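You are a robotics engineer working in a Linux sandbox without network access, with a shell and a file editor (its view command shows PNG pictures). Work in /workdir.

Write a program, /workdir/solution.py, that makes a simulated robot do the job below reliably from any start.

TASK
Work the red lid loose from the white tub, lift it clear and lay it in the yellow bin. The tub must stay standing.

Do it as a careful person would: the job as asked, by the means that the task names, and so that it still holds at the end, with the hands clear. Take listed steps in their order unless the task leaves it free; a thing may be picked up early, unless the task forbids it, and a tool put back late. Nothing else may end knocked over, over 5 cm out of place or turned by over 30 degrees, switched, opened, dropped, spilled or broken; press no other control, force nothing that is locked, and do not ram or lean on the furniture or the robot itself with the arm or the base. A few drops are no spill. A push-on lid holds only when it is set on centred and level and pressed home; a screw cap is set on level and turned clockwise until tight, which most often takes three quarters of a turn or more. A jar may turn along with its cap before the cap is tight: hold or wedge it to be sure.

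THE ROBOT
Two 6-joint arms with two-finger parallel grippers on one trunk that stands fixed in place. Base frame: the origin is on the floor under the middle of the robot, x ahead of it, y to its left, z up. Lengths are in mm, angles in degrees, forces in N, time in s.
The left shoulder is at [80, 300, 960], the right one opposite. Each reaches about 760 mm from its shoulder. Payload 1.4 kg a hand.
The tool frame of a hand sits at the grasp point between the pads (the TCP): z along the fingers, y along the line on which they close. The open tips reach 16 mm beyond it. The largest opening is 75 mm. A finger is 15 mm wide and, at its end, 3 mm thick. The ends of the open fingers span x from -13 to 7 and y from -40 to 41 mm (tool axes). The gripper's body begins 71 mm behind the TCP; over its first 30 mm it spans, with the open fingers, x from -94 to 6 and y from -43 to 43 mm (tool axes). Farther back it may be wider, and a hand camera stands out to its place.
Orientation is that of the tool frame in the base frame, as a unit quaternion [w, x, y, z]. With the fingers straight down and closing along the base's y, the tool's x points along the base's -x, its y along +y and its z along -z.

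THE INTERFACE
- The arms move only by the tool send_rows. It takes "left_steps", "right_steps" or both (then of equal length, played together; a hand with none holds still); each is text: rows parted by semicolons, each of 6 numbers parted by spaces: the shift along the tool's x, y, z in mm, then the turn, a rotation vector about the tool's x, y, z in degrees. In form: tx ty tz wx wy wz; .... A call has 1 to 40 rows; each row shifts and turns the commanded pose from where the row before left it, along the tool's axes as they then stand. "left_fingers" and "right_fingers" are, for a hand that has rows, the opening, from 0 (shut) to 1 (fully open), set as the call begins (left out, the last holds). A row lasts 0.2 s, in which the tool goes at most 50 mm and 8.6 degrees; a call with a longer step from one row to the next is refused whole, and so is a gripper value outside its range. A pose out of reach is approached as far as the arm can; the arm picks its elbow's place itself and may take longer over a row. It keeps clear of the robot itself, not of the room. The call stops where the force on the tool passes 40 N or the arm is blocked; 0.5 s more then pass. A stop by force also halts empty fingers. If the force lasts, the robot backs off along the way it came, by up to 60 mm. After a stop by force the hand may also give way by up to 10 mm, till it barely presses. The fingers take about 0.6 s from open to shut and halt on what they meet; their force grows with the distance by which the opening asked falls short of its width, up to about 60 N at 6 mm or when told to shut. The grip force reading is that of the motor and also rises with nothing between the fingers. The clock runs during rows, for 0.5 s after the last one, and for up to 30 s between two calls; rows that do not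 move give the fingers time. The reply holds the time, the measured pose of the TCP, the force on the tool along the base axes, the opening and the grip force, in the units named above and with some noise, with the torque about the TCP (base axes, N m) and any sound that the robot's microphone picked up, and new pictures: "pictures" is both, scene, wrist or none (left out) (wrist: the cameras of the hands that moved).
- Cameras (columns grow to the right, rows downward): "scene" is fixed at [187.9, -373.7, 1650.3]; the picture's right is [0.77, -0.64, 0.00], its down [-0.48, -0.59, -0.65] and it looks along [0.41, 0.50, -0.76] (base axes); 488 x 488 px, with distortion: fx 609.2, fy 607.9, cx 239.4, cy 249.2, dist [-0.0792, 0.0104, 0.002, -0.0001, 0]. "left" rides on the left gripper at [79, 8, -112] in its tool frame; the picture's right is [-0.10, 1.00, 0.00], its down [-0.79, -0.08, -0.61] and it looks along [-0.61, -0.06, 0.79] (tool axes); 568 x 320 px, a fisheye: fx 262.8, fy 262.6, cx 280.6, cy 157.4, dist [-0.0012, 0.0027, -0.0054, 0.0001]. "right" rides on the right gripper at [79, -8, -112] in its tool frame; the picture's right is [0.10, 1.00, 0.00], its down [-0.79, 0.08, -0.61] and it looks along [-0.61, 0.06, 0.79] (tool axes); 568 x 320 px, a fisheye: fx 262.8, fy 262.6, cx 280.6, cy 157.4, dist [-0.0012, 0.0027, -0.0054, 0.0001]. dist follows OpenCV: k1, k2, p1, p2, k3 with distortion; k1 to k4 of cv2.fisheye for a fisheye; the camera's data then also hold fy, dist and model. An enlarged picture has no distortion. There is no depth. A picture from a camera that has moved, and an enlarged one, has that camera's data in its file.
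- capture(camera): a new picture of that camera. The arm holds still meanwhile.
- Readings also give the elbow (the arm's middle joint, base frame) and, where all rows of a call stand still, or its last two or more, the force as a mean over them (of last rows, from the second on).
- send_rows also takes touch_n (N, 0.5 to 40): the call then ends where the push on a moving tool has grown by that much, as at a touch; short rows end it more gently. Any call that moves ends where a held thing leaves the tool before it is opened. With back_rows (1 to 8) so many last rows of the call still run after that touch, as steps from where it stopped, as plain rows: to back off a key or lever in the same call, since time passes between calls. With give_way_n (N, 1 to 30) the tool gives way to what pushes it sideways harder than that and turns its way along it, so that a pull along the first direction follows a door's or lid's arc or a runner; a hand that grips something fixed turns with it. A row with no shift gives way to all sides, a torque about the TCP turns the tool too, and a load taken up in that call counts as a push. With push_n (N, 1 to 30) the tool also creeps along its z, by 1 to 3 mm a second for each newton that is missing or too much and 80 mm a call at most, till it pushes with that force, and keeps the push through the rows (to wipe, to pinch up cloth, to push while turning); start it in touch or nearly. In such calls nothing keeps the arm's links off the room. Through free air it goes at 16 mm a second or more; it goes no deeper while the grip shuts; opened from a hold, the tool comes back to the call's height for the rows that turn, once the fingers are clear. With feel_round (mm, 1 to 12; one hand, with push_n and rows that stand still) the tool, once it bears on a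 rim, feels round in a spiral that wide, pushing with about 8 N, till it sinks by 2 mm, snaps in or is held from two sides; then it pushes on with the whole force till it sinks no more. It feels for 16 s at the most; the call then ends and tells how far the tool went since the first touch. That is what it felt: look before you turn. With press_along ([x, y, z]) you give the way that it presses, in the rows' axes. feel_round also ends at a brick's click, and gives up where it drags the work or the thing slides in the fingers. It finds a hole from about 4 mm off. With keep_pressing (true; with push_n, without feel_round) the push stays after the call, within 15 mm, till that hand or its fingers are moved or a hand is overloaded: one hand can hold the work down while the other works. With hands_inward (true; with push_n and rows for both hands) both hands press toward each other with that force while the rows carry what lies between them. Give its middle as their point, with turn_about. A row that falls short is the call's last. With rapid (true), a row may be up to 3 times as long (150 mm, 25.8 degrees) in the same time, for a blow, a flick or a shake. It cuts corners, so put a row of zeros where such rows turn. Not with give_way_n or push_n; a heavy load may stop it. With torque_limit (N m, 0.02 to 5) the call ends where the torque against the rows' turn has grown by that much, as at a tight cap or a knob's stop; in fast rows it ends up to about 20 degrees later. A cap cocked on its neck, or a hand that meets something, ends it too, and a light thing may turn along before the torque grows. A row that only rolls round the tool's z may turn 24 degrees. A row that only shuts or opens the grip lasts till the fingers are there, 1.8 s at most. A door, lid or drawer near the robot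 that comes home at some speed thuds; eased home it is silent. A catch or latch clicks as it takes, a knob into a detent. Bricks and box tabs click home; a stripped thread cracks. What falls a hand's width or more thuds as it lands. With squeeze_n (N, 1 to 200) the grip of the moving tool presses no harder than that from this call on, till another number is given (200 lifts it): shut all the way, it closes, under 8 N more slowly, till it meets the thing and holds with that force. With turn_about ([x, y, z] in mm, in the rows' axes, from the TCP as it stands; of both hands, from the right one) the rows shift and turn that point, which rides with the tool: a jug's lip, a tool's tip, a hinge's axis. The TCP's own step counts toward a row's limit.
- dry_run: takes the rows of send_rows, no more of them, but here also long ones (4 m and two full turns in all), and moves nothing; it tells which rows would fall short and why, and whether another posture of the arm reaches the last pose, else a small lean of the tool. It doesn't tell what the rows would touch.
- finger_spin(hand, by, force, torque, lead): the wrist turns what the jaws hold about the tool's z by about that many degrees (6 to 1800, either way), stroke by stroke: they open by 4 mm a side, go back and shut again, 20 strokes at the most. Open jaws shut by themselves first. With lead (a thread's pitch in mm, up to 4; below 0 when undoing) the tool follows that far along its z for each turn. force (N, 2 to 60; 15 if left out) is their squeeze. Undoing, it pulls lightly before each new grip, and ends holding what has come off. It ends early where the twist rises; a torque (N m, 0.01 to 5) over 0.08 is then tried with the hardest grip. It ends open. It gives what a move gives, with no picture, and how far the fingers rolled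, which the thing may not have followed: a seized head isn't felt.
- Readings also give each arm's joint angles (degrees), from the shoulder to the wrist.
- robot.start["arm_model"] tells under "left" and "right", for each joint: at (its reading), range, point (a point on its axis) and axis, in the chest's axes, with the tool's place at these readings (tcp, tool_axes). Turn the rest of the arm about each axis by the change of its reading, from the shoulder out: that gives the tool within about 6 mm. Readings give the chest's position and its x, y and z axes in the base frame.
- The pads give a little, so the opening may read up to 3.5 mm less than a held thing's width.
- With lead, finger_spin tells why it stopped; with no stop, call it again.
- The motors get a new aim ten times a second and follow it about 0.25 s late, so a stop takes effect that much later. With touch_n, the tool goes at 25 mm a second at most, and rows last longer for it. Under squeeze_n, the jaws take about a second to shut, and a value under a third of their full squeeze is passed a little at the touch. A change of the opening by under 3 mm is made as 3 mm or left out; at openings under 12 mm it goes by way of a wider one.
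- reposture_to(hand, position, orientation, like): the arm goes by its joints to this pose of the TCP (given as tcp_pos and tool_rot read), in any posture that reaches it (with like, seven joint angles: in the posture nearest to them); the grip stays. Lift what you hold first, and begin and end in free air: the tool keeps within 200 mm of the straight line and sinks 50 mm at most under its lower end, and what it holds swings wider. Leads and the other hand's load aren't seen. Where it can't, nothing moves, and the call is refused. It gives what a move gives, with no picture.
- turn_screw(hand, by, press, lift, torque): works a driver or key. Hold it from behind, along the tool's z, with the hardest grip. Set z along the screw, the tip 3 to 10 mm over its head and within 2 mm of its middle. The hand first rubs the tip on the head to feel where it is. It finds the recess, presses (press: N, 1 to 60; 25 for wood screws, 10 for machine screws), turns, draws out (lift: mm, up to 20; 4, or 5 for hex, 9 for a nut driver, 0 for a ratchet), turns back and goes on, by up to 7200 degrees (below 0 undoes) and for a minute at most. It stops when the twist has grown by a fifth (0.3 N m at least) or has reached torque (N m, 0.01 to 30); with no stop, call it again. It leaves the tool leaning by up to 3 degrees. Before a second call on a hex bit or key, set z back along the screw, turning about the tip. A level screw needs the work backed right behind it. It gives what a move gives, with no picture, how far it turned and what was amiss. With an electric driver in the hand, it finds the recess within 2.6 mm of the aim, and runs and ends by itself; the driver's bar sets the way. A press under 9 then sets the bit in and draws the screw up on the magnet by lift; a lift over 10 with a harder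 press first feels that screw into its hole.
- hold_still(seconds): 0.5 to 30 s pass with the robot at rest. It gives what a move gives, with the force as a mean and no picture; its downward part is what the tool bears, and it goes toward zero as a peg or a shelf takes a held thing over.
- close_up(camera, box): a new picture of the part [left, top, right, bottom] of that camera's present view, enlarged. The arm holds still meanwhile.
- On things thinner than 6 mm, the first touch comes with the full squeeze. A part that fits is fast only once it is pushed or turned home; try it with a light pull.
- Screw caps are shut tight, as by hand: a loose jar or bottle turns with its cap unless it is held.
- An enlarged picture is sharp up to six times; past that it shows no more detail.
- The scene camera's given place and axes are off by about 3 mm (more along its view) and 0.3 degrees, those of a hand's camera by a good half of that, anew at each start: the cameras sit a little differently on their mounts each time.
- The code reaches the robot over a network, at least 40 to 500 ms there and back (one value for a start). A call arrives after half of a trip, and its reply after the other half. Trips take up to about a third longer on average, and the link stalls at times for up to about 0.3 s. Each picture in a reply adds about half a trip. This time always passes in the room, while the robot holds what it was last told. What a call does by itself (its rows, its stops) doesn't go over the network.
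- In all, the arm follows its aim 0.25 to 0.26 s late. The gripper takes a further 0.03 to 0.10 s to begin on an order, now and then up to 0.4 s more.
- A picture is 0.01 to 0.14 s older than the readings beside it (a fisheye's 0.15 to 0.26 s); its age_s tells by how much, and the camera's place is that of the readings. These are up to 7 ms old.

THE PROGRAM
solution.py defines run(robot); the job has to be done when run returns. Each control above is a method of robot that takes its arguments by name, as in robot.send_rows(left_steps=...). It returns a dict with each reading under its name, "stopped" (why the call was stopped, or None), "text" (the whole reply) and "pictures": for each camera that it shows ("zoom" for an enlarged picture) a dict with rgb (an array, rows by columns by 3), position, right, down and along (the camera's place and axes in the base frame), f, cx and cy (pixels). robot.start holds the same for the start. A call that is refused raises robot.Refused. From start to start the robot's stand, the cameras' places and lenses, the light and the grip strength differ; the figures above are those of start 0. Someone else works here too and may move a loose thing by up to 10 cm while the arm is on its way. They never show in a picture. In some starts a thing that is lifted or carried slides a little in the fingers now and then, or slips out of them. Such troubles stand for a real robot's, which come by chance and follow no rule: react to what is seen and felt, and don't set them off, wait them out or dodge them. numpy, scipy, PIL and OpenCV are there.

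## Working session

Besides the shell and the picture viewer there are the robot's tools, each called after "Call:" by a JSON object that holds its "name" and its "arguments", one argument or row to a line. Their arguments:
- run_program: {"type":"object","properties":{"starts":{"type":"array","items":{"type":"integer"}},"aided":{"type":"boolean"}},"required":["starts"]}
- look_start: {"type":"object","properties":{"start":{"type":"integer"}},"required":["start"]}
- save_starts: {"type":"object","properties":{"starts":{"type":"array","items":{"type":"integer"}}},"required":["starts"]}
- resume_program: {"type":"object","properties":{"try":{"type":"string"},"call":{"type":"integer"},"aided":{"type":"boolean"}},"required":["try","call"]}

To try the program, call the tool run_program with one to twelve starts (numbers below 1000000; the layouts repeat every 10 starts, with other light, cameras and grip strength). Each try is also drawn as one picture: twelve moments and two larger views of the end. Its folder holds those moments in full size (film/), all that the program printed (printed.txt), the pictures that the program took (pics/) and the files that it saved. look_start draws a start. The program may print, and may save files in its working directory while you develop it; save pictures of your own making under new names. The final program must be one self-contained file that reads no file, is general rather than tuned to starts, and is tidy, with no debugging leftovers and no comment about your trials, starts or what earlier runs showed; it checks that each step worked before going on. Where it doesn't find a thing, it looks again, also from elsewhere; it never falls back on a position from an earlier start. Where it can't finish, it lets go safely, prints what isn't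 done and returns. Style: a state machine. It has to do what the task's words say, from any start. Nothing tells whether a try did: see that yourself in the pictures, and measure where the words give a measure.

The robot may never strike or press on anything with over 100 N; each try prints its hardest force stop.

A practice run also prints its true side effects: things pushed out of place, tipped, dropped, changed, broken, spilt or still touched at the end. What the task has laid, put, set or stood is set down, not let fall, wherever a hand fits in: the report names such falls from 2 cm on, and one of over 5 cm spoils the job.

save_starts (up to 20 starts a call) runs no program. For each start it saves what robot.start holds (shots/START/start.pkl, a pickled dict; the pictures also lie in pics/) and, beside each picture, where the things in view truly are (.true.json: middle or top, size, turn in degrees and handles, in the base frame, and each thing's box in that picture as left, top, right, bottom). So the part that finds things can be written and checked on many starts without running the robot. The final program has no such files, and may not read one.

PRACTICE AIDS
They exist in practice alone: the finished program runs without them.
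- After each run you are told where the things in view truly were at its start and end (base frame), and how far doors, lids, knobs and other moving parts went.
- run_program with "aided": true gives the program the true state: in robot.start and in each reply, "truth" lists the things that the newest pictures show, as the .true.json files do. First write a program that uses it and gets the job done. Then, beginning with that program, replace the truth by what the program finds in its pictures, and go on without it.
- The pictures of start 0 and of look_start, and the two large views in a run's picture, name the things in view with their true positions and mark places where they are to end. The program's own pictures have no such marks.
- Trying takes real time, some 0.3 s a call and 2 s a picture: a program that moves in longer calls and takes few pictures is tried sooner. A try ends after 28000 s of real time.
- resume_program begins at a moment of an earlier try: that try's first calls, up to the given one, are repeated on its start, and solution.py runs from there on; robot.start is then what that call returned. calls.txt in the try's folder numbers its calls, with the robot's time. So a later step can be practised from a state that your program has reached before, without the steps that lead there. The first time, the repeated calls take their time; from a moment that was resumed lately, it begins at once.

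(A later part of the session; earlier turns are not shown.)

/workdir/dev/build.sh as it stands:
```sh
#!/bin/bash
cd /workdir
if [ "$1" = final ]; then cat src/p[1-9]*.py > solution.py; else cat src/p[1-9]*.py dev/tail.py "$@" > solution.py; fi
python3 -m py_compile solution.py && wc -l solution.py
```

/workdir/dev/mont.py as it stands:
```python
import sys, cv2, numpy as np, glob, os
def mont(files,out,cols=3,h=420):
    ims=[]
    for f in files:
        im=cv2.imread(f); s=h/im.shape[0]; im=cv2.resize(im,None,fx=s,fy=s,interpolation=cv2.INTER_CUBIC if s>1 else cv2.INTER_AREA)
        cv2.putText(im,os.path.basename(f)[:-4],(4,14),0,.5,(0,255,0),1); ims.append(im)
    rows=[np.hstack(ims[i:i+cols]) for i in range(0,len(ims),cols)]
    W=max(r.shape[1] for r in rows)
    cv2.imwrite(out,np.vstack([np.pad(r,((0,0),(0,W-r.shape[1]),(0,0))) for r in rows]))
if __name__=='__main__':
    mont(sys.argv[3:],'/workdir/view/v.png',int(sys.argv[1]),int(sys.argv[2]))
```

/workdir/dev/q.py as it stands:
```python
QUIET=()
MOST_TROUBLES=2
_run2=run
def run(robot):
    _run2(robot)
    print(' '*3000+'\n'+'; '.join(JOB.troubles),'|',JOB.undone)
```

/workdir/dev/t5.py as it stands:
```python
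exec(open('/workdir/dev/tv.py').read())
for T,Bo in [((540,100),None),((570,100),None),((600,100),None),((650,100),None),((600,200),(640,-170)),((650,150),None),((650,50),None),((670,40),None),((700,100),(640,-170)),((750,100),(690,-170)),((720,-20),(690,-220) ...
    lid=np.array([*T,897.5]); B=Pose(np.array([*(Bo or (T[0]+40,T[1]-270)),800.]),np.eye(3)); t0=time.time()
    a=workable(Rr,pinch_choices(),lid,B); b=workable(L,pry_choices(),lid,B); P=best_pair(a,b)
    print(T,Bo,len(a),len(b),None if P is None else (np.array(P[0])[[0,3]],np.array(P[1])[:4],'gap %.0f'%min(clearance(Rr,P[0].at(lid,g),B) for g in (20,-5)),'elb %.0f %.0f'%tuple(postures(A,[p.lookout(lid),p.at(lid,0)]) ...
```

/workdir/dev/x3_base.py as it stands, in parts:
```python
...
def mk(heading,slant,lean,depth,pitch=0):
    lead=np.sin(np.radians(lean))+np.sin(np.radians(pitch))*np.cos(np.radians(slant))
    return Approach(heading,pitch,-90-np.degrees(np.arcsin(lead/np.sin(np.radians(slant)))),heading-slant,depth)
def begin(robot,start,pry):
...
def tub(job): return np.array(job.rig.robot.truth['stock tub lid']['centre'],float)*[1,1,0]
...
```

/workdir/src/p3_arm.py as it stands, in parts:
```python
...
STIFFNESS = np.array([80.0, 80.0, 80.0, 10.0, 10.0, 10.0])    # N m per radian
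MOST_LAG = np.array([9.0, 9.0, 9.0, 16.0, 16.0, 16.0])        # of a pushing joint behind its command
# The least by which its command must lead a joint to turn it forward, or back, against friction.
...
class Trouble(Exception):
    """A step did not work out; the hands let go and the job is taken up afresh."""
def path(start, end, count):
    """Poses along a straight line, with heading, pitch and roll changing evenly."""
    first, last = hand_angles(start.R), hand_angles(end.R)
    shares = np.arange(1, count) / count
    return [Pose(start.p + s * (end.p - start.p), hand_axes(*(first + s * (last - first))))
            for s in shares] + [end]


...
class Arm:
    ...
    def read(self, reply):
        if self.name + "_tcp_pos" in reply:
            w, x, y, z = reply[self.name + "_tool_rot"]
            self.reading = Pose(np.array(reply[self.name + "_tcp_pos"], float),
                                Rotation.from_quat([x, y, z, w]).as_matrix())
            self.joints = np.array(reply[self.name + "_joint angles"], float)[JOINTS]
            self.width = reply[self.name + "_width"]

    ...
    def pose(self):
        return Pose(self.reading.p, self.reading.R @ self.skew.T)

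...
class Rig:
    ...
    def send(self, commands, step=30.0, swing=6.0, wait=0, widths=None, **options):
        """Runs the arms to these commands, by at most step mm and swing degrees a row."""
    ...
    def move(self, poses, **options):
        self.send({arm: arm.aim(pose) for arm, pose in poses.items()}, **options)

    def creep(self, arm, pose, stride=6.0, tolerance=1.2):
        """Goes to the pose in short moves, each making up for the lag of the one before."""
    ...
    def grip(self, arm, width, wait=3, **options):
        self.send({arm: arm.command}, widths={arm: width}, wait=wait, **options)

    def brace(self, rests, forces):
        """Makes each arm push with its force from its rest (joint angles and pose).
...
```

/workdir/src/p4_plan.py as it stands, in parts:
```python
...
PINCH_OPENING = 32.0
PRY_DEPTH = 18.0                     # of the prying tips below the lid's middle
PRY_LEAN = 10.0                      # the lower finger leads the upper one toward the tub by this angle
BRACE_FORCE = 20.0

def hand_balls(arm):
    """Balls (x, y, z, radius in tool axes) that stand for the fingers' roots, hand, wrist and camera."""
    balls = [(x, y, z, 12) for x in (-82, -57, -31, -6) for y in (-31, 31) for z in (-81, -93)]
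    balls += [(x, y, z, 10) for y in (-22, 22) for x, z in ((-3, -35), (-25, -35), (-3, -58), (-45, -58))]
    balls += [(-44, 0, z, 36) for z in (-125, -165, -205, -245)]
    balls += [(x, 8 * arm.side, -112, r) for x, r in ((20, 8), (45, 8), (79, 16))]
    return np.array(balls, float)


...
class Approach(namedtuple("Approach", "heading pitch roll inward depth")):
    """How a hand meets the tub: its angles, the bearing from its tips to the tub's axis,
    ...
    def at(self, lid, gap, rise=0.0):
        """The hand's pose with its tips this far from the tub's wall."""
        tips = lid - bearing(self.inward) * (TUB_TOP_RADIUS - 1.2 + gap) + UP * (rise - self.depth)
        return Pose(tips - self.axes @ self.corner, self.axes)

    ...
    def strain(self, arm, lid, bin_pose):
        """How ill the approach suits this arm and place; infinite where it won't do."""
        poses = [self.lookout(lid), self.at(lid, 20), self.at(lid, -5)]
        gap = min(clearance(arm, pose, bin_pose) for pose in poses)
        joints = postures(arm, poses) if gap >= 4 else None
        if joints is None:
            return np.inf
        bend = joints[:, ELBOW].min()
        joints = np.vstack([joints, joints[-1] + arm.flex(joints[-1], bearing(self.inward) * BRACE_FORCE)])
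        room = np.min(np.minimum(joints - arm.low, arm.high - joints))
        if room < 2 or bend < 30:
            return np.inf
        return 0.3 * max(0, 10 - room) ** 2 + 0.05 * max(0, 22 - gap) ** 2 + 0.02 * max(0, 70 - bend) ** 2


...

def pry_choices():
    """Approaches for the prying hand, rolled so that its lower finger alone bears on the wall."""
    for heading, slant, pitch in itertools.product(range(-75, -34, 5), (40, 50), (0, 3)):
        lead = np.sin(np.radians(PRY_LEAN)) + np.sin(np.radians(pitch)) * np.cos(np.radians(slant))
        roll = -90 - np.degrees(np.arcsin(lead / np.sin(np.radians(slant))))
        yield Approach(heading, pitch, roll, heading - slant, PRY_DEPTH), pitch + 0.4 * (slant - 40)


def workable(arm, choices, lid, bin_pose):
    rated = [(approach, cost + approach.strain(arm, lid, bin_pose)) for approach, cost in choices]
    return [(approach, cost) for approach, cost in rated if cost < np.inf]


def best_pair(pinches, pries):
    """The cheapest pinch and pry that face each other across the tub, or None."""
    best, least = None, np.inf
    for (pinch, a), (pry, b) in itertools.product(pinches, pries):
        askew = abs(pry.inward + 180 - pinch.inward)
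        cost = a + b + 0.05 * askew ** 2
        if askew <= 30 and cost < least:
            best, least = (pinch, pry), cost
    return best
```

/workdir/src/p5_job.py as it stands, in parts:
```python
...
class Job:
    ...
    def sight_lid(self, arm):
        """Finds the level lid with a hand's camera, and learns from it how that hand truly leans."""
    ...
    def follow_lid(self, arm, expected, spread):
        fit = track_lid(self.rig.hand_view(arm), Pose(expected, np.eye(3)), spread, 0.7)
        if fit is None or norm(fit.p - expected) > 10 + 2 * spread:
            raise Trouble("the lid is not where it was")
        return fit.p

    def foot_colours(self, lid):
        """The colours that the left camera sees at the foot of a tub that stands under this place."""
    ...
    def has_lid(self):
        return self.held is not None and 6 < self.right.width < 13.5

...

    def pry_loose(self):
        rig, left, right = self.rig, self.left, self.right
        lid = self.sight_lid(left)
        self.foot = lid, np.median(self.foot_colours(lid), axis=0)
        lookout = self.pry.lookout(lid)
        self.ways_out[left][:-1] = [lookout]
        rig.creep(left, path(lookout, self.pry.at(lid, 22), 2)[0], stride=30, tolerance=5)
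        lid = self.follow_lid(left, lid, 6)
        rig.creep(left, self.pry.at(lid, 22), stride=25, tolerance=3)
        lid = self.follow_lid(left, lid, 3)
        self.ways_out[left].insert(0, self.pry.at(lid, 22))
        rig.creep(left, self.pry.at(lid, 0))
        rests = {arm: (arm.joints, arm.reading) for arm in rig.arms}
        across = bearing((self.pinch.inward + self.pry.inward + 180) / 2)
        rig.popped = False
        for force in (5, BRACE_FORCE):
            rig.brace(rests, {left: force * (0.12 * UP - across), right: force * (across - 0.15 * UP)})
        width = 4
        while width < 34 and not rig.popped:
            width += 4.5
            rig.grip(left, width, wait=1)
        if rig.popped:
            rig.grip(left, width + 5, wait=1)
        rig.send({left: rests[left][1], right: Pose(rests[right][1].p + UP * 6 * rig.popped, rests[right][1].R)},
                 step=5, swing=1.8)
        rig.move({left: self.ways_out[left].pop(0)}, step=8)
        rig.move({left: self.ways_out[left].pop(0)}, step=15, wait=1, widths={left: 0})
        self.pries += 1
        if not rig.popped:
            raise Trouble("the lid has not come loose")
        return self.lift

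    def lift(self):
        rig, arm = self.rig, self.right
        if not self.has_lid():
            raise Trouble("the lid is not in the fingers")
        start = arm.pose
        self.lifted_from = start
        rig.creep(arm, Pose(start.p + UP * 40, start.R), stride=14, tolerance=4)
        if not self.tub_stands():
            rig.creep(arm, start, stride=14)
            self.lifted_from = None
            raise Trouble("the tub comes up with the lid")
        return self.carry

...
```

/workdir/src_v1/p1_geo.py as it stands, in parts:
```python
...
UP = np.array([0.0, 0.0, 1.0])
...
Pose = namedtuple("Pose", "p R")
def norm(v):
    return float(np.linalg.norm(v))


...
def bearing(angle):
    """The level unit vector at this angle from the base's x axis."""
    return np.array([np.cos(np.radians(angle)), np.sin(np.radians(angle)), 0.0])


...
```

Call:
{"name": "resume_program", "arguments": {
  "try": "023_start3",
  "call": 23,
  "aided": true
}}

```text
start 3: the program crashed; ended at 178 s after 93 calls; force stops 0; side effects: stock tub is still touched; stock tub/cap is still touched; picture: runs/026_start3/film.png
truly, at the start (base frame, mm): stock tub middle [650.0, 100.0, 850.0], turned 90.0 degrees; stock tub lid middle [650.0, 100.0, 898.0], turned 90.0 degrees; dispatch bin middle [690.0, -170.0, 840.0], turned 90.0 degrees; cut lining piece middle [709.0, 411.0, 800.0], its own corners [[855.0, 264.0, 800.0], [836.0, 564.0, 800.0], [573.0, 554.0, 800.0], [591.0, 254.0, 800.0]], 100% lying open; top thread cupboard drawer middle [671.0, 350.0, 630.0], slid to 0.0 (shut 0.0, open 308.0); impulse sealer cord middle [748.0, -552.0, 895.0]
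truly, at the end (base frame, mm): stock tub middle [650.0, 102.0, 851.0], turned 87.0 degrees; stock tub lid middle [650.0, 102.0, 899.0], turned 87.0 degrees; dispatch bin middle [690.0, -170.0, 840.0], turned 90.0 degrees; cut lining piece middle [709.0, 411.0, 800.0], its own corners [[854.0, 264.0, 800.0], [836.0, 564.0, 800.0], [573.0, 554.0, 800.0], [591.0, 254.0, 800.0]], 100% lying open; top thread cupboard drawer middle [671.0, 350.0, 630.0], slid to 0.0 (shut 0.0, open 308.0)
truly, parts that move: top thread cupboard drawer slides from 0 (shut) to 308 (open) mm: 0 at the start, 0 to 0 on the way, 0 at the end
      T  tub [650 105 851] t0 y89 lid [650 104 898] t0 y89 bin [ 690 -170  840] t0 y90
[1] capture {'camera': 'left'} hand_view<sight_lid
         find_lid [650.4 103.8 891.8] rot[-0.   2.4  0. ] cost 7.7 mis 0.22 seen 0.99
[2] capture {'camera': 'left'} hand_view<sight_lid
         find_lid [652.3 103.7 895.2] rot[-0.1 -0.1  0. ] cost 6.6 mis 0.21 seen 0.99
[5] capture {'camera': 'left'} hand_view<follow_lid
         track_lid [654.7 106.2 892.6] rot[0.6 0.2 0. ] cost 6.4 mis 0.17 seen 0.89
[9] capture {'camera': 'left'} hand_view<follow_lid
         track_lid [656.2 108.2 894.6] rot[ 0.2 -0.2  0. ] cost 4.4 mis 0.22 seen 0.50
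[25] close_up {'camera': 'left', 'box': [235, 85, 330, 160]} fric<_run_code
RESULT [ -55.     0.  -105.7  -95. ] inw -94 slant 37 lean 10 dist 57.5 dz [ -4.1 -10.3 -20.2]
[41] close_up {'camera': 'left', 'box': [235, 85, 330, 160]} fric<_run_code
RESULT [ -55.     0.  -107.6  -90. ] inw -86 slant 29 lean 8 dist 55.8 dz [  0.4  -0.7  -1.5  -4.2 -12.3]
[61] close_up {'camera': 'left', 'box': [235, 85, 330, 160]} fric<_run_code
RESULT [ -55.     0.  -110.3  -85. ] inw -79 slant 21 lean 7 dist 55.3 dz [  0.3  -1.3  -1.8  -2.7  -6.  -21.1]
[81] close_up {'camera': 'left', 'box': [235, 85, 330, 160]} fric<_run_code
RESULT [ -55.     0.  -109.2  -80. ] inw -75 slant 18 lean 6 dist 56.8 dz [ -0.4  -1.6  -2.5  -5.  -10.4]
     STOP stopped in row 26 (right hand): the arm was blocked (hand on something outside); the commanded pose is now the measured one
Traceback (most recent call last):
  File "solution.py", line 982, in run
    fric(job,mk(h,s,l,13),lid,zoom=True)
    ~~~~^^^^^^^^^^^^^^^^^^^^^^^^^^^^^^^^
  File "solution.py", line 970, in fric
    rig.brace(rests,{left:-across*N-UP*d,right:(across*N-UP*.15*N)})
    ~~~~~~~~~^^^^^^^^^^^^^^^^^^^^^^^^^^^^^^^^^^^^^^^^^^^^^^^^^^^^^^^
  File "solution.py", line 454, in brace
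    self.send(commands, step=5, swing=1.8, wait=1)
    ~~~~~~~~~^^^^^^^^^^^^^^^^^^^^^^^^^^^^^^^^^^^^^
  File "solution.py", line 425, in send
    raise Trouble(f"a move ended early ({reply['stopped'] or 'out of reach'})")
<run_path>.Trouble: a move ended early (stopped in row 26 (right hand): the arm was blocked (hand on something outside); the commanded pose is now the measured one)
```

```bash
cd /workdir; d=$(ls -d runs/* | tail -1); grep "RESULT\|STOP\|heard" $d/printed.txt | cut -c1-200; python3 dev/mont.py 5 280 $d/pics/*zoom.png
```

```text
RESULT [ -55.     0.  -105.7  -95. ] inw -94 slant 37 lean 10 dist 57.5 dz [ -4.1 -10.3 -20.2]
RESULT [ -55.     0.  -107.6  -90. ] inw -86 slant 29 lean 8 dist 55.8 dz [  0.4  -0.7  -1.5  -4.2 -12.3]
RESULT [ -55.     0.  -110.3  -85. ] inw -79 slant 21 lean 7 dist 55.3 dz [  0.3  -1.3  -1.8  -2.7  -6.  -21.1]
RESULT [ -55.     0.  -109.2  -80. ] inw -75 slant 18 lean 6 dist 56.8 dz [ -0.4  -1.6  -2.5  -5.  -10.4]
     STOP stopped in row 26 (right hand): the arm was blocked (hand on something outside); the commanded pose is now the measured one
```

```bash
cd /workdir; python3 - <<'E'
import json,numpy as np
np.set_printoptions(precision=1,suppress=True,linewidth=200)
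for l in open('runs/026_start3/joints.jsonl').readlines()[-34:]:
    d=json.loads(l)
    if d['who'][0]=='brace' and d['arm']=='right': print(d['n'],d['arm'],np.array(d['q']),'lag',np.array(d['lag']),'e',np.array(d['e']))
E
python3 dev/mont.py 4 300 runs/026_start3/pics/*zoom.png
```

```text
80 right [ 29.8  61.   94.6 -69.9  72.1 -83.3] lag [  5.2  -0.9   3.6   1.8 -13.1   0.9] e [ 60.8 -79.3  23.8]
82 right [ 29.8  61.   94.6 -69.9  72.1 -83.3] lag [  5.2  -0.9   3.6   1.8 -13.1   0.9] e [ 60.9 -79.3  23.8]
83 right [ 29.8  61.   94.6 -69.9  72.1 -83.3] lag [  5.3  -0.9   3.7   1.8 -13.    0.9] e [ 60.9 -79.2  23.9]
84 right [ 29.8  61.   94.6 -69.8  72.  -83.3] lag [  5.3  -0.9   3.6   1.8 -13.1   0.9] e [ 60.9 -79.1  23.9]
85 right [ 29.8  61.1  94.5 -69.8  72.  -83.2] lag [  5.2  -0.9   3.7   1.8 -13.1   0.9] e [ 60.9 -79.   23.9]
93 right [ 29.7  61.   94.8 -70.5  74.8 -83.4] lag [  5.5  -1.4   5.    1.5 -16.5   1.2] e [ 68.5 -90.4  26.5]
```

View /workdir/view/v.png

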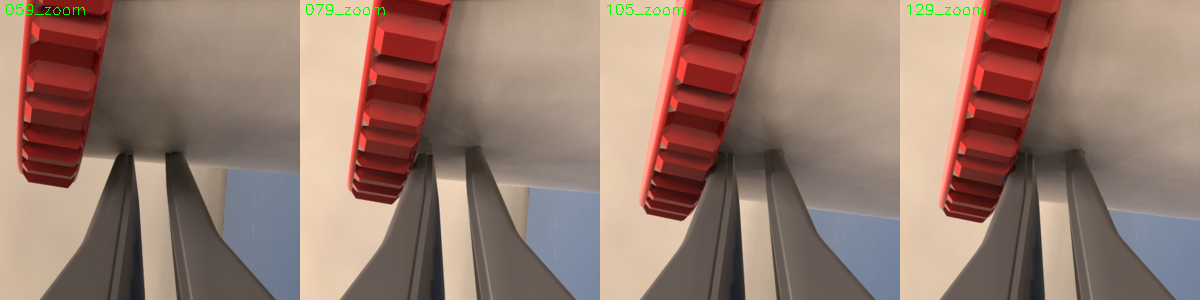

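```bash
cd /workdir; python3 - <<'E'
import json,glob,numpy as np
np.set_printoptions(precision=1,suppress=True,linewidth=200)
rows=[]
for f in glob.glob('runs/02[2-6]*/joints.jsonl'):
    for l in open(f):
        d=json.loads(l)
        if d['who'][0]=='brace': rows.append((np.abs(d['lag'])[3:].max(),np.abs(d['lag'])[:3].max(),np.linalg.norm(d['e']),f[5:16],d['n'],d['arm'],np.array(d['lag'])))
for k in range(3):
    for r in sorted(rows,key=lambda r:-r[k])[:5]: print('%.1f %.1f %.0f'%r[:3],*r[3:])
    print()
E
grep -h -B3 "STOP" runs/0{1,2}*/printed.txt | grep -v "^      T" | cut -c1-170 | tail -40
cat >> dev/x3_base.py <<'E'
def attempt(job,pry,lid,N,pinch_in=80,widths=(8,13,18,23,28,33),zoom=False):
    rig=job.rig; left,right=job.left,job.right
    if not hasattr(job,'t0'): job.t0=tub(job); job.r0=right.reading
    rig.grip(left,0,wait=1)
    rig.creep(left,pry.at(lid+tub(job)-job.t0,8),stride=20,tolerance=2)
    rig.creep(left,pry.at(lid+tub(job)-job.t0,0),tolerance=2)
    rests={arm:(arm.joints,arm.reading) for arm in rig.arms}
    across=bearing((pinch_in+pry.inward+180)/2); rig.popped=False
    for f in (5,N): rig.brace(rests,{left:f*(.12*UP-across),right:f*(across-.15*UP)})
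    if zoom: rig.robot.close_up(camera='left',box=[235,85,330,160])
    zs=[]
    for w in widths:
        rig.grip(left,w,wait=1); zs.append(left.pose.p[2]-rests[left][1].p[2])
        if rig.popped: break
    print('RESULT',np.array(pry),'N',N,'popped',rig.popped,'w',left.width,'dz',np.array(zs),tub(job)[:2])
    if not rig.popped: rig.send({left:pry.at(lid+tub(job)-job.t0,8)._replace(R=rests[left][1].R),right:job.r0},step=8,swing=3)
    return rig.popped
E
cat > dev/x3.py <<'E'
def run(robot):
    pry=mk(-55,28,10,17)
    r,job,lid=begin(robot,3,pry)
    for N in (7,10,13,16,19):
        if attempt(job,pry,lid,N,zoom=True): break
    print(' '*3000)
E
dev/build.sh dev/x3_base.py dev/x3.py
```

```text
16.5 5.5 116 026_start3/ 93 right [  5.5  -1.4   5.    1.5 -16.5   1.2]
14.0 6.2 117 023_start3/ 36 right [  6.2  -1.2   3.9   2.6 -14.    1.3]
13.9 8.7 105 022_start2/ 50 left [  6.5  -4.1   8.7  -5.5 -13.9  -0. ]
13.4 6.9 110 023_start2/ 94 left [  6.9  -1.6   3.2  -3.2 -13.4  -0.2]
13.4 5.8 108 023_start2/ 94 right [  5.8  -1.1   3.7   2.8 -13.4   1. ]

13.9 8.7 105 022_start2/ 50 left [  6.5  -4.1   8.7  -5.5 -13.9  -0. ]
13.1 7.1 107 023_start3/ 99 left [  7.1  -1.6   3.4  -3.8 -13.1   0.1]
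12.9 6.9 109 023_start2/ 35 left [  6.9  -2.1   3.   -4.  -12.9  -0. ]
13.4 6.9 110 023_start2/ 94 left [  6.9  -1.6   3.2  -3.2 -13.4  -0.2]
6.1 6.8 98 025_start3/ 77 left [ 3.5  2.8  6.8  6.1 -4.9  0.4]

14.0 6.2 117 023_start3/ 36 right [  6.2  -1.2   3.9   2.6 -14.    1.3]
16.5 5.5 116 026_start3/ 93 right [  5.5  -1.4   5.    1.5 -16.5   1.2]
13.4 6.9 110 023_start2/ 94 left [  6.9  -1.6   3.2  -3.2 -13.4  -0.2]
12.9 6.9 109 023_start2/ 35 left [  6.9  -2.1   3.   -4.  -12.9  -0. ]
13.2 5.7 109 023_start3/ 99 right [  5.7  -1.2   3.9   2.3 -13.2   1.1]

           T  tub [594 106 851] t1 y92 lid [595 106 899] t1 y92 bin [ 640 -170  840] t0 y90
[60] 86s brace<pry_loose l p[588.5 185.6 863.9] a[-52.8   2.1  72.5] e[ 84.7 115.4  -9.1] F[-0.7  1.1  0.9] w0.0 g46
[60] 86s brace<pry_loose r p[570.3  29.  908.1] a[ 50.4  -0.6 -90.9] e[ 87.3 -97.1  33.9] F[-1.2 -1.8  0.3] w9.9 g60
     STOP stopped in row 13 (left hand): the arm was blocked (hand on something outside); the commanded pose is now the measured one
--
   N 26 right dq [  7.3   0.8  -1.6   6.3 -16.3   1.5] lag 127.97403817001823 24.495671269675526
[20] 64s brace<_run_code l p[605.8 181.9 876.5] a[ -64.1   -0.4 -107.9] e[ 79.5  97.8 -10.8] F[ 3.4  2.3 -1.6] w0.0 g46
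[20] 64s brace<_run_code r p[574.4  25.1 906.2] a[ 48.6  -2.3 -86.4] e[  99.4 -112.8   30.4] F[-3.7 -3.3  1.9] w9.9 g59
     STOP stopped in row 4 (left hand): the arm was blocked (hand on something outside); the commanded pose is now the measured one
--
[45] 47s brace<pry_loose r p[593.9   2.8 905.6] a[ 28.4  -0.4 -89.8] e[ 34.2 -78.5  18.2] F[-11.  -16.    3.1] w10.0 g54
[46] 49s grip<pry_loose l p[697.1 111.  892.1] a[ -62.2    0.2 -101.7] e[85.3 88.7 -1. ] F[-1.8  2.8  0.5] w8.1 g0
     STOP stopped in row 2 (left hand): the arm was blocked (hand on something outside); the commanded pose is now the measured one
--
[50] 51s brace<pry_loose r p[593.2   2.6 905.7] a[ 28.3  -0.9 -89.7] e[ 29.4 -70.2  17.2] F[ -8.7 -14.    2.8] w10.0 g54
[51] 53s grip<pry_loose l p[696.8 111.5 887.5] a[ -62.3    0.1 -102.5] e[77.2 80.6 -1.2] F[-0.1  0.5 -1.1] w8.1 g0
     STOP stopped in row 2 (left hand): the arm was blocked (hand on something outside); the commanded pose is now the measured one
--
RESULT [ -55.     0.  -110.3  -85. ] inw -79 slant 21 lean 7 dist 55.3 dz [  0.3  -1.3  -1.8  -2.7  -6.  -21.1]
[81] close_up {'camera': 'left', 'box': [235, 85, 330, 160]} fric<_run_code
RESULT [ -55.     0.  -109.2  -80. ] inw -75 slant 18 lean 6 dist 56.8 dz [ -0.4  -1.6  -2.5  -5.  -10.4]
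     STOP stopped in row 26 (right hand): the arm was blocked (hand on something outside); the commanded pose is now the measured one
1001 solution.py
```

Call:
{"name": "resume_program", "arguments": {
  "try": "023_start3",
  "call": 23,
  "aided": true
}}

```text
start 3: the program ran to its end; ended at 64 s after 30 calls; force stops 0; side effects: stock tub is still touched; stock tub/cap is still touched; picture: runs/027_start3/film.png
truly, at the start (base frame, mm): stock tub middle [650.0, 100.0, 850.0], turned 90.0 degrees; stock tub lid middle [650.0, 100.0, 898.0], turned 90.0 degrees; dispatch bin middle [690.0, -170.0, 840.0], turned 90.0 degrees; cut lining piece middle [709.0, 411.0, 800.0], its own corners [[855.0, 264.0, 800.0], [836.0, 564.0, 800.0], [573.0, 554.0, 800.0], [591.0, 254.0, 800.0]], 100% lying open; top thread cupboard drawer middle [671.0, 350.0, 630.0], slid to 0.0 (shut 0.0, open 308.0); impulse sealer cord middle [748.0, -552.0, 895.0]
truly, at the end (base frame, mm): stock tub middle [648.0, 107.0, 852.0], turned 90.0 degrees; stock tub lid middle [649.0, 106.0, 902.0], turned 90.0 degrees; dispatch bin middle [690.0, -170.0, 840.0], turned 90.0 degrees; cut lining piece middle [709.0, 411.0, 800.0], its own corners [[855.0, 264.0, 800.0], [836.0, 564.0, 800.0], [573.0, 554.0, 800.0], [591.0, 254.0, 800.0]], 100% lying open; top thread cupboard drawer middle [671.0, 350.0, 630.0], slid to 0.0 (shut 0.0, open 308.0)
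truly, parts that move: top thread cupboard drawer slides from 0 (shut) to 308 (open) mm: 0 at the start, 0 to 0 on the way, 0 at the end
```

```bash
cd /workdir; d=$(ls -d runs/* | tail -1); grep "RESULT\|STOP\|heard" $d/printed.txt | cut -c1-200; python3 dev/mont.py 5 280 $d/pics/*zoom.png
```

```text
     | heard: pop
RESULT [ -55.     0.  -111.7  -83.    17. ] N 7 popped True w 22.5 dz [2.8 2.5 1.9 0.9] [650. 104.]
```

```bash
cd /workdir; python3 - <<'E'
p='src/p4_plan.py'; s=open(p).read()
a=s.index('PRY_DEPTH ='); b=s.index('def hand_balls')
s=s[:a]+'''PRY_DEPTH = 17.0                     # of the prying tips below the lid's middle
PRY_ROLL = -111.0                    # past upright, so that the lower finger alone bears on the wall
# For each go at prying: the angle between the fingers and the wall's normal, and the force on the wall.
PRY_GOES = ((28, 14.0), (22, 17.0), (34, 20.0))


'''+s[b:]
s=s.replace("bearing(self.inward) * BRACE_FORCE","bearing(self.inward) * PRY_GOES[0][1]")
a=s.index('def pry_choices'); b=s.index('def workable')
s=s[:a]+'''def pry_choices():
    """Level approaches for the prying hand, each with a cost."""
    for heading in range(-85, -34, 5):
        yield Approach(heading, 0, PRY_ROLL, heading - PRY_GOES[0][0], PRY_DEPTH), 0.0


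'''+s[b:]
s=s.replace("0.05 * askew ** 2","0.025 * askew ** 2").replace("askew <= 30","askew <= 36")
open(p,'w').write(s)
p='src/p3_arm.py'; s=open(p).read()
s=s.replace("np.array([9.0, 9.0, 9.0, 16.0, 16.0, 16.0])        #","np.array([7.5, 7.5, 7.5, 14.0, 14.0, 14.0])        #")
open(p,'w').write(s)
p='src/p5_job.py'; s=open(p).read()
a=s.index('    def pry_loose'); b=s.index('    def lift')
s=s[:a]+'''    def pry_loose(self):
        rig, left, right = self.rig, self.left, self.right
        slant, force = PRY_GOES[self.pries % len(PRY_GOES)]
        pry = self.pry._replace(inward=self.pry.heading - slant)
        lid = self.sight_lid(left)
        self.foot = lid, np.median(self.foot_colours(lid), axis=0)
        lookout = pry.lookout(lid)
        self.ways_out[left][:-1] = [lookout]
        rig.creep(left, path(lookout, pry.at(lid, 22), 2)[0], stride=30, tolerance=5)
        lid = self.follow_lid(left, lid, 6)
        rig.creep(left, pry.at(lid, 22), stride=25, tolerance=3)
        lid = self.follow_lid(left, lid, 3)
        self.ways_out[left].insert(0, pry.at(lid, 22))
        rig.creep(left, pry.at(lid, 0))
        rests = {arm: (arm.joints, arm.reading) for arm in rig.arms}
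        across = bearing((self.pinch.inward + pry.inward + 180) / 2)
        rig.popped = False
        for push in (5, force):
            rig.brace(rests, {left: push * (0.12 * UP - across), right: push * (across - 0.15 * UP)})
        width = 4
        while width < 36 and not rig.popped:
            width += 4.5
            rig.grip(left, width, wait=1)
        if rig.popped:
            rig.grip(left, width + 5, wait=1)
        rig.send({left: rests[left][1], right: Pose(rests[right][1].p + UP * 6 * rig.popped, rests[right][1].R)},
                 step=5, swing=1.8)
        rig.move({left: self.ways_out[left].pop(0)}, step=8)
        rig.move({left: self.ways_out[left].pop(0)}, step=15, wait=1, widths={left: 0})
        self.pries += 1
        if rig.popped:
            return self.lift
        if self.pries % len(PRY_GOES) and self.has_lid():
            return self.pry_loose
        raise Trouble("the lid has not come loose")

'''+s[b:]
open(p,'w').write(s)
E
python3 dev/t5.py; sed -i "s/' '\*3000/' '*2500/" dev/q.py; dev/build.sh dev/q.py
```

```text
(540, 100) None 24 5 (array([25., 60.]), array([ -70.,    0., -111.,  -98.]), 'gap 22', 'elb 118 95') 0.1s
(570, 100) None 27 6 (array([50., 75.]), array([ -70.,    0., -111.,  -98.]), 'gap 10', 'elb 116 85') 0.1s
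(600, 100) None 27 8 (array([50., 75.]), array([ -70.,    0., -111.,  -98.]), 'gap 10', 'elb 109 73') 0.1s
(650, 100) None 27 8 (array([50., 75.]), array([ -65.,    0., -111.,  -93.]), 'gap 10', 'elb 95 59') 0.1s
(600, 200) (640, -170) 33 7 (array([60., 85.]), array([ -60.,    0., -111.,  -88.]), 'gap 31', 'elb 86 83') 0.1s
(650, 150) None 27 8 (array([50., 75.]), array([ -60.,    0., -111.,  -88.]), 'gap 10', 'elb 86 67') 0.1s
(650, 50) None 27 8 (array([50., 75.]), array([ -65.,    0., -111.,  -93.]), 'gap 10', 'elb 102 60') 0.1s
(670, 40) None 27 7 (array([50., 75.]), array([ -60.,    0., -111.,  -88.]), 'gap 10', 'elb 97 61') 0.1s
(700, 100) (640, -170) 19 6 (array([35., 70.]), array([ -55.,    0., -111.,  -83.]), 'gap 5', 'elb 80 55') 0.1s
(750, 100) (690, -170) 19 3 None 0.1s
(720, -20) (690, -220) 9 5 None 0.1s
(600, 60) (640, -170) 21 9 (array([25., 60.]), array([ -75.,    0., -111., -103.]), 'gap 20', 'elb 114 63') 0.1s
(600, 30) (640, -170) 15 9 (array([20., 55.]), array([ -75.,    0., -111., -103.]), 'gap 19', 'elb 117 63') 0.1s
(600, 0) (640, -170) 7 9 (array([10., 45.]), array([ -75.,    0., -111., -103.]), 'gap 21', 'elb 118 62') 0.1s
(650, -20) (690, -220) 15 8 (array([20., 55.]), array([ -65.,    0., -111.,  -93.]), 'gap 19', 'elb 113 57') 0.1s
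(650, 250) (690, -120) 24 6 (array([60., 85.]), array([ -55.,    0., -111.,  -83.]), 'gap 31', 'elb 53 65') 0.2s
(600, 100) (560, -120) 11 8 (array([20., 55.]), array([ -70.,    0., -111.,  -98.]), 'gap 10', 'elb 104 73') 0.1s
(600, 100) (640, -70) 9 8 (array([15., 50.]), array([ -70.,    0., -111.,  -98.]), 'gap 11', 'elb 100 73') 0.1s
937 solution.py
```

```bash
cd /workdir; python3 - <<'E'
p='src/p4_plan.py'; s=open(p).read()
s=s.replace("askew <= 36","askew <= 60")
open(p,'w').write(s)
p='src/p5_job.py'; s=open(p).read()
s=s.replace("across = bearing((self.pinch.inward + pry.inward + 180) / 2)","across = bearing(pry.inward + 180 + np.clip((self.pinch.inward - pry.inward - 180) / 2, -15, 15))")
open(p,'w').write(s)
E
cat > dev/q.py <<'E'
QUIET=()
MOST_TROUBLES=3
_run2=run
def run(robot):
    _run2(robot)
    print(' '*2500+'\n'+'; '.join(JOB.troubles),'| pries',JOB.pries,'|',JOB.undone)
E
dev/build.sh dev/q.py
```

```text
937 solution.py
```

Call:
{"name": "run_program", "arguments": {
  "starts": [2,3,4,6,7],
  "aided": true
}}

```text
start 2: the program ran to its end; ended at 80 s after 71 calls; force stops 0; side effects: none; picture: runs/028_start2/film.png
truly, at the start (base frame, mm): stock tub middle [650.0, 50.0, 850.0], turned 90.0 degrees; dispatch bin middle [690.0, -220.0, 840.0], turned 90.0 degrees; cut lining piece middle [709.0, 361.0, 800.0], its own corners [[855.0, 214.0, 800.0], [836.0, 514.0, 800.0], [573.0, 504.0, 800.0], [591.0, 204.0, 800.0]], 100% lying open; stock tub lid middle [650.0, 50.0, 898.0], turned 90.0 degrees; top thread cupboard drawer middle [671.0, 300.0, 630.0], slid to 0.0 (shut 0.0, open 308.0)
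truly, at the end (base frame, mm): stock tub middle [649.0, 55.0, 850.0], turned 90.0 degrees; dispatch bin middle [689.0, -220.0, 840.0], turned 90.0 degrees; stock tub lid middle [726.0, -219.0, 809.0], turned 43.0 degrees; cut lining piece middle [709.0, 361.0, 800.0], its own corners [[855.0, 214.0, 800.0], [836.0, 514.0, 800.0], [573.0, 504.0, 800.0], [591.0, 204.0, 800.0]], 100% lying open; impulse sealer cord middle [748.0, -602.0, 895.0]; top thread cupboard drawer middle [671.0, 300.0, 630.0], slid to 0.0 (shut 0.0, open 308.0); impulse sealer plug middle [938.0, -570.0, 1020.0], turned -90.0 degrees
truly, parts that move: top thread cupboard drawer slides from 0 (shut) to 308 (open) mm: 0 at the start, 0 to 0 on the way, 0 at the end; right thread cupboard door turns from 0 (shut) to 108 (open) degrees: 0 at the start, 0 to 0 on the way, 0 at the end
                                                                                                                                                                                                                                                                                                                                                                                                                                                                                                                                                                                                                                                                                                                                                                                                                                                                                                                                                                                                                                                                                                                                                                                                                                                                                                                                                                                                                                                                                                                                                                                     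                                                                                                                                                                                                                                                                                                                                                                                                                                                                                                                                                                                                                                                                                                                                                                                                                                                                                                                                                                                            
 | pries 1 | None

start 3: the program ran to its end; ended at 105 s after 79 calls; force stops 0; side effects: none; picture: runs/028_start3/film.png
truly, at the start (base frame, mm): stock tub middle [650.0, 100.0, 850.0], turned 90.0 degrees; stock tub lid middle [650.0, 100.0, 898.0], turned 90.0 degrees; dispatch bin middle [690.0, -170.0, 840.0], turned 90.0 degrees; cut lining piece middle [709.0, 411.0, 800.0], its own corners [[855.0, 264.0, 800.0], [836.0, 564.0, 800.0], [573.0, 554.0, 800.0], [591.0, 254.0, 800.0]], 100% lying open; top thread cupboard drawer middle [671.0, 350.0, 630.0], slid to 0.0 (shut 0.0, open 308.0); impulse sealer cord middle [748.0, -552.0, 895.0]
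truly, at the end (base frame, mm): stock tub middle [649.0, 103.0, 850.0], turned 93.0 degrees; dispatch bin middle [687.0, -172.0, 840.0], turned 89.0 degrees; stock tub lid middle [725.0, -171.0, 809.0], turned 50.0 degrees; cut lining piece middle [709.0, 411.0, 800.0], its own corners [[855.0, 264.0, 800.0], [836.0, 564.0, 800.0], [573.0, 554.0, 800.0], [591.0, 254.0, 800.0]], 100% lying open; impulse sealer cord middle [748.0, -552.0, 895.0]; top thread cupboard drawer middle [671.0, 350.0, 630.0], slid to 0.0 (shut 0.0, open 308.0); impulse sealer plug middle [938.0, -520.0, 1020.0], turned -90.0 degrees
truly, parts that move: top thread cupboard drawer slides from 0 (shut) to 308 (open) mm: 0 at the start, 0 to 0 on the way, 0 at the end; right thread cupboard door turns from 0 (shut) to 108 (open) degrees: 0 at the start, 0 to 0 on the way, 0 at the end
                                                                                                                                                                                                                                                                                                                                                                                                                                                                                                                                                                                                                                                                                                                                                                                                                                                                                                                                                                                                                                                                                                                                                                                                                                                                                                                                                                                                                                                                                                                                                                                    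                                                                                                                                                                                                                                                                                                                                                                                                                                                                                                                                                                                                                                                                                                                                                                                                                                                                                                                                                                                             
 | pries 1 | None

start 4: the program ran to its end; ended at 82 s after 72 calls; force stops 0; side effects: stock tub was pushed out of place; picture: runs/028_start4/film.png
truly, at the start (base frame, mm): stock tub middle [600.0, 100.0, 850.0], turned 90.0 degrees; dispatch bin middle [640.0, -170.0, 840.0], turned 90.0 degrees; stock tub lid middle [600.0, 100.0, 898.0], turned 90.0 degrees; cut lining piece middle [659.0, 411.0, 800.0], its own corners [[805.0, 264.0, 800.0], [786.0, 564.0, 800.0], [523.0, 554.0, 800.0], [541.0, 254.0, 800.0]], 100% lying open; top thread cupboard drawer middle [621.0, 350.0, 630.0], slid to 0.0 (shut 0.0, open 308.0); sealer timer middle [385.0, -685.0, 901.0], turned to 0.0 degrees (shut 0.0, open 180.0); impulse sealer cord middle [698.0, -552.0, 895.0]
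truly, at the end (base frame, mm): stock tub middle [680.0, -12.0, 850.0], turned 55.0 degrees; dispatch bin middle [657.0, -166.0, 840.0], turned 90.0 degrees; stock tub lid middle [678.0, -168.0, 809.0], turned 42.0 degrees; cut lining piece middle [659.0, 411.0, 800.0], its own corners [[805.0, 264.0, 800.0], [786.0, 564.0, 800.0], [523.0, 554.0, 800.0], [541.0, 254.0, 800.0]], 100% lying open; impulse sealer cord middle [698.0, -552.0, 895.0]; top thread cupboard drawer middle [621.0, 350.0, 630.0], slid to 0.0 (shut 0.0, open 308.0); impulse sealer plug middle [888.0, -520.0, 1020.0], turned -90.0 degrees
truly, parts that move: top thread cupboard drawer slides from 0 (shut) to 308 (open) mm: 0 at the start, 0 to 0 on the way, 0 at the end; sealer timer turns from 0 (shut) to 180 (open) degrees: 0 at the start, 0 to 0 on the way, 0 at the end; right thread cupboard door turns from 0 (shut) to 108 (open) degrees: 0 at the start, 0 to 0 on the way, 0 at the end
                                                                                                                                                                                                                                                                                                                                                                                                                                                                                                                                                                                                                                                                                                                                                                                                                                                                                                                                                                                                                                                                                                                                                                                                                                                                                                                                                                                                                                                                           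                                                                                                                                                                                                                                                                                                                                                                                                                                                                                                                                                                                                                                                                                                                                                                                                                                                                                                                                                                                                                                                                     
 | pries 1 | the tub does not stand where it stood

start 6: the program ran to its end; ended at 221 s after 135 calls; force stops 0; side effects: stock tub was pushed out of place; picture: runs/028_start6/film.png
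truly, at the start (base frame, mm): stock tub middle [650.0, 50.0, 850.0], turned 90.0 degrees; dispatch bin middle [690.0, -220.0, 840.0], turned 90.0 degrees; cut lining piece middle [709.0, 361.0, 800.0], its own corners [[855.0, 214.0, 800.0], [836.0, 514.0, 800.0], [573.0, 504.0, 800.0], [591.0, 204.0, 800.0]], 100% lying open; stock tub lid middle [650.0, 50.0, 898.0], turned 90.0 degrees; top thread cupboard drawer middle [671.0, 300.0, 630.0], slid to 0.0 (shut 0.0, open 308.0); sealer timer middle [435.0, -735.0, 901.0], turned to 0.0 degrees (shut 0.0, open 180.0)
truly, at the end (base frame, mm): stock tub middle [704.0, 60.0, 850.0], turned 144.0 degrees; stock tub lid middle [701.0, 59.0, 899.0], turned 36.0 degrees; dispatch bin middle [690.0, -221.0, 840.0], turned 90.0 degrees; cut lining piece middle [709.0, 361.0, 800.0], its own corners [[855.0, 214.0, 800.0], [836.0, 514.0, 800.0], [573.0, 504.0, 800.0], [591.0, 204.0, 800.0]], 100% lying open; top thread cupboard drawer middle [671.0, 300.0, 630.0], slid to 0.0 (shut 0.0, open 308.0)
truly, parts that move: top thread cupboard drawer slides from 0 (shut) to 308 (open) mm: 0 at the start, 0 to 0 on the way, 0 at the end; sealer timer turns from 0 (shut) to 180 (open) degrees: 0 at the start, 0 to 0 on the way, 0 at the end
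                                                                                                                                                                                                                                                                                                                                                                                                                                                                                                                                                                                                                                                                                                                                                                                                                                                                                                                                                                                                                                                                                                                                                                                                                                                                                                                                                                                                                                                                                                                                                                                                                                                                                                                                                                                                                                                                                                                                                                                                                                                                                                                                                        
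a move ended early (stopped in row 15 (right hand): the arm was blocked; the commanded pose is now the measured one); a move ended early (stopped in row 2 (right hand): the held thing left the tool; the commanded pose is now the measured one); a move ended early (stopped in row 17 (right hand): the arm was blocked (hand on something outside); the commanded pose is now the measured one) | pries 0 | the lid is not in the bin

start 7: the program ran to its end; ended at 95 s after 74 calls; force stops 0; side effects: none; picture: runs/028_start7/film.png
truly, at the start (base frame, mm): stock tub middle [650.0, 100.0, 850.0], turned 90.0 degrees; stock tub lid middle [650.0, 100.0, 898.0], turned 90.0 degrees; dispatch bin middle [690.0, -170.0, 840.0], turned 90.0 degrees; cut lining piece middle [709.0, 411.0, 800.0], its own corners [[855.0, 264.0, 800.0], [836.0, 564.0, 800.0], [573.0, 554.0, 800.0], [591.0, 254.0, 800.0]], 100% lying open; top thread cupboard drawer middle [671.0, 350.0, 630.0], slid to 0.0 (shut 0.0, open 308.0); sealer timer middle [435.0, -685.0, 901.0], turned to 0.0 degrees (shut 0.0, open 180.0); impulse sealer cord middle [748.0, -552.0, 895.0]
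truly, at the end (base frame, mm): stock tub middle [652.0, 105.0, 850.0], turned 89.0 degrees; dispatch bin middle [681.0, -173.0, 840.0], turned 90.0 degrees; stock tub lid middle [720.0, -167.0, 809.0], turned 42.0 degrees; cut lining piece middle [709.0, 411.0, 800.0], its own corners [[855.0, 264.0, 800.0], [836.0, 564.0, 800.0], [573.0, 554.0, 800.0], [591.0, 254.0, 800.0]], 100% lying open; impulse sealer cord middle [748.0, -552.0, 895.0]; top thread cupboard drawer middle [671.0, 350.0, 630.0], slid to 0.0 (shut 0.0, open 308.0); impulse sealer plug middle [938.0, -520.0, 1020.0], turned -90.0 degrees
truly, parts that move: top thread cupboard drawer slides from 0 (shut) to 308 (open) mm: 0 at the start, 0 to 0 on the way, 0 at the end; sealer timer turns from 0 (shut) to 180 (open) degrees: 0 at the start, 0 to 0 on the way, 0 at the end; right thread cupboard door turns from 0 (shut) to 108 (open) degrees: 0 at the start, 0 to 0 on the way, 0 at the end
                                                                                                                                                                                                                                                                                                                                                                                                                                                                                                                                                                                                                                                                                                                                                                                                                                                                                                                                                                                                                                                                                                                                                                                                                                                                                                                                                                                                                                                                           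                                                                                                                                                                                                                                                                                                                                                                                                                                                                                                                                                                                                                                                                                                                                                                                                                                                                                                                                                                                                                                                                                                      
 | pries 1 | None
```

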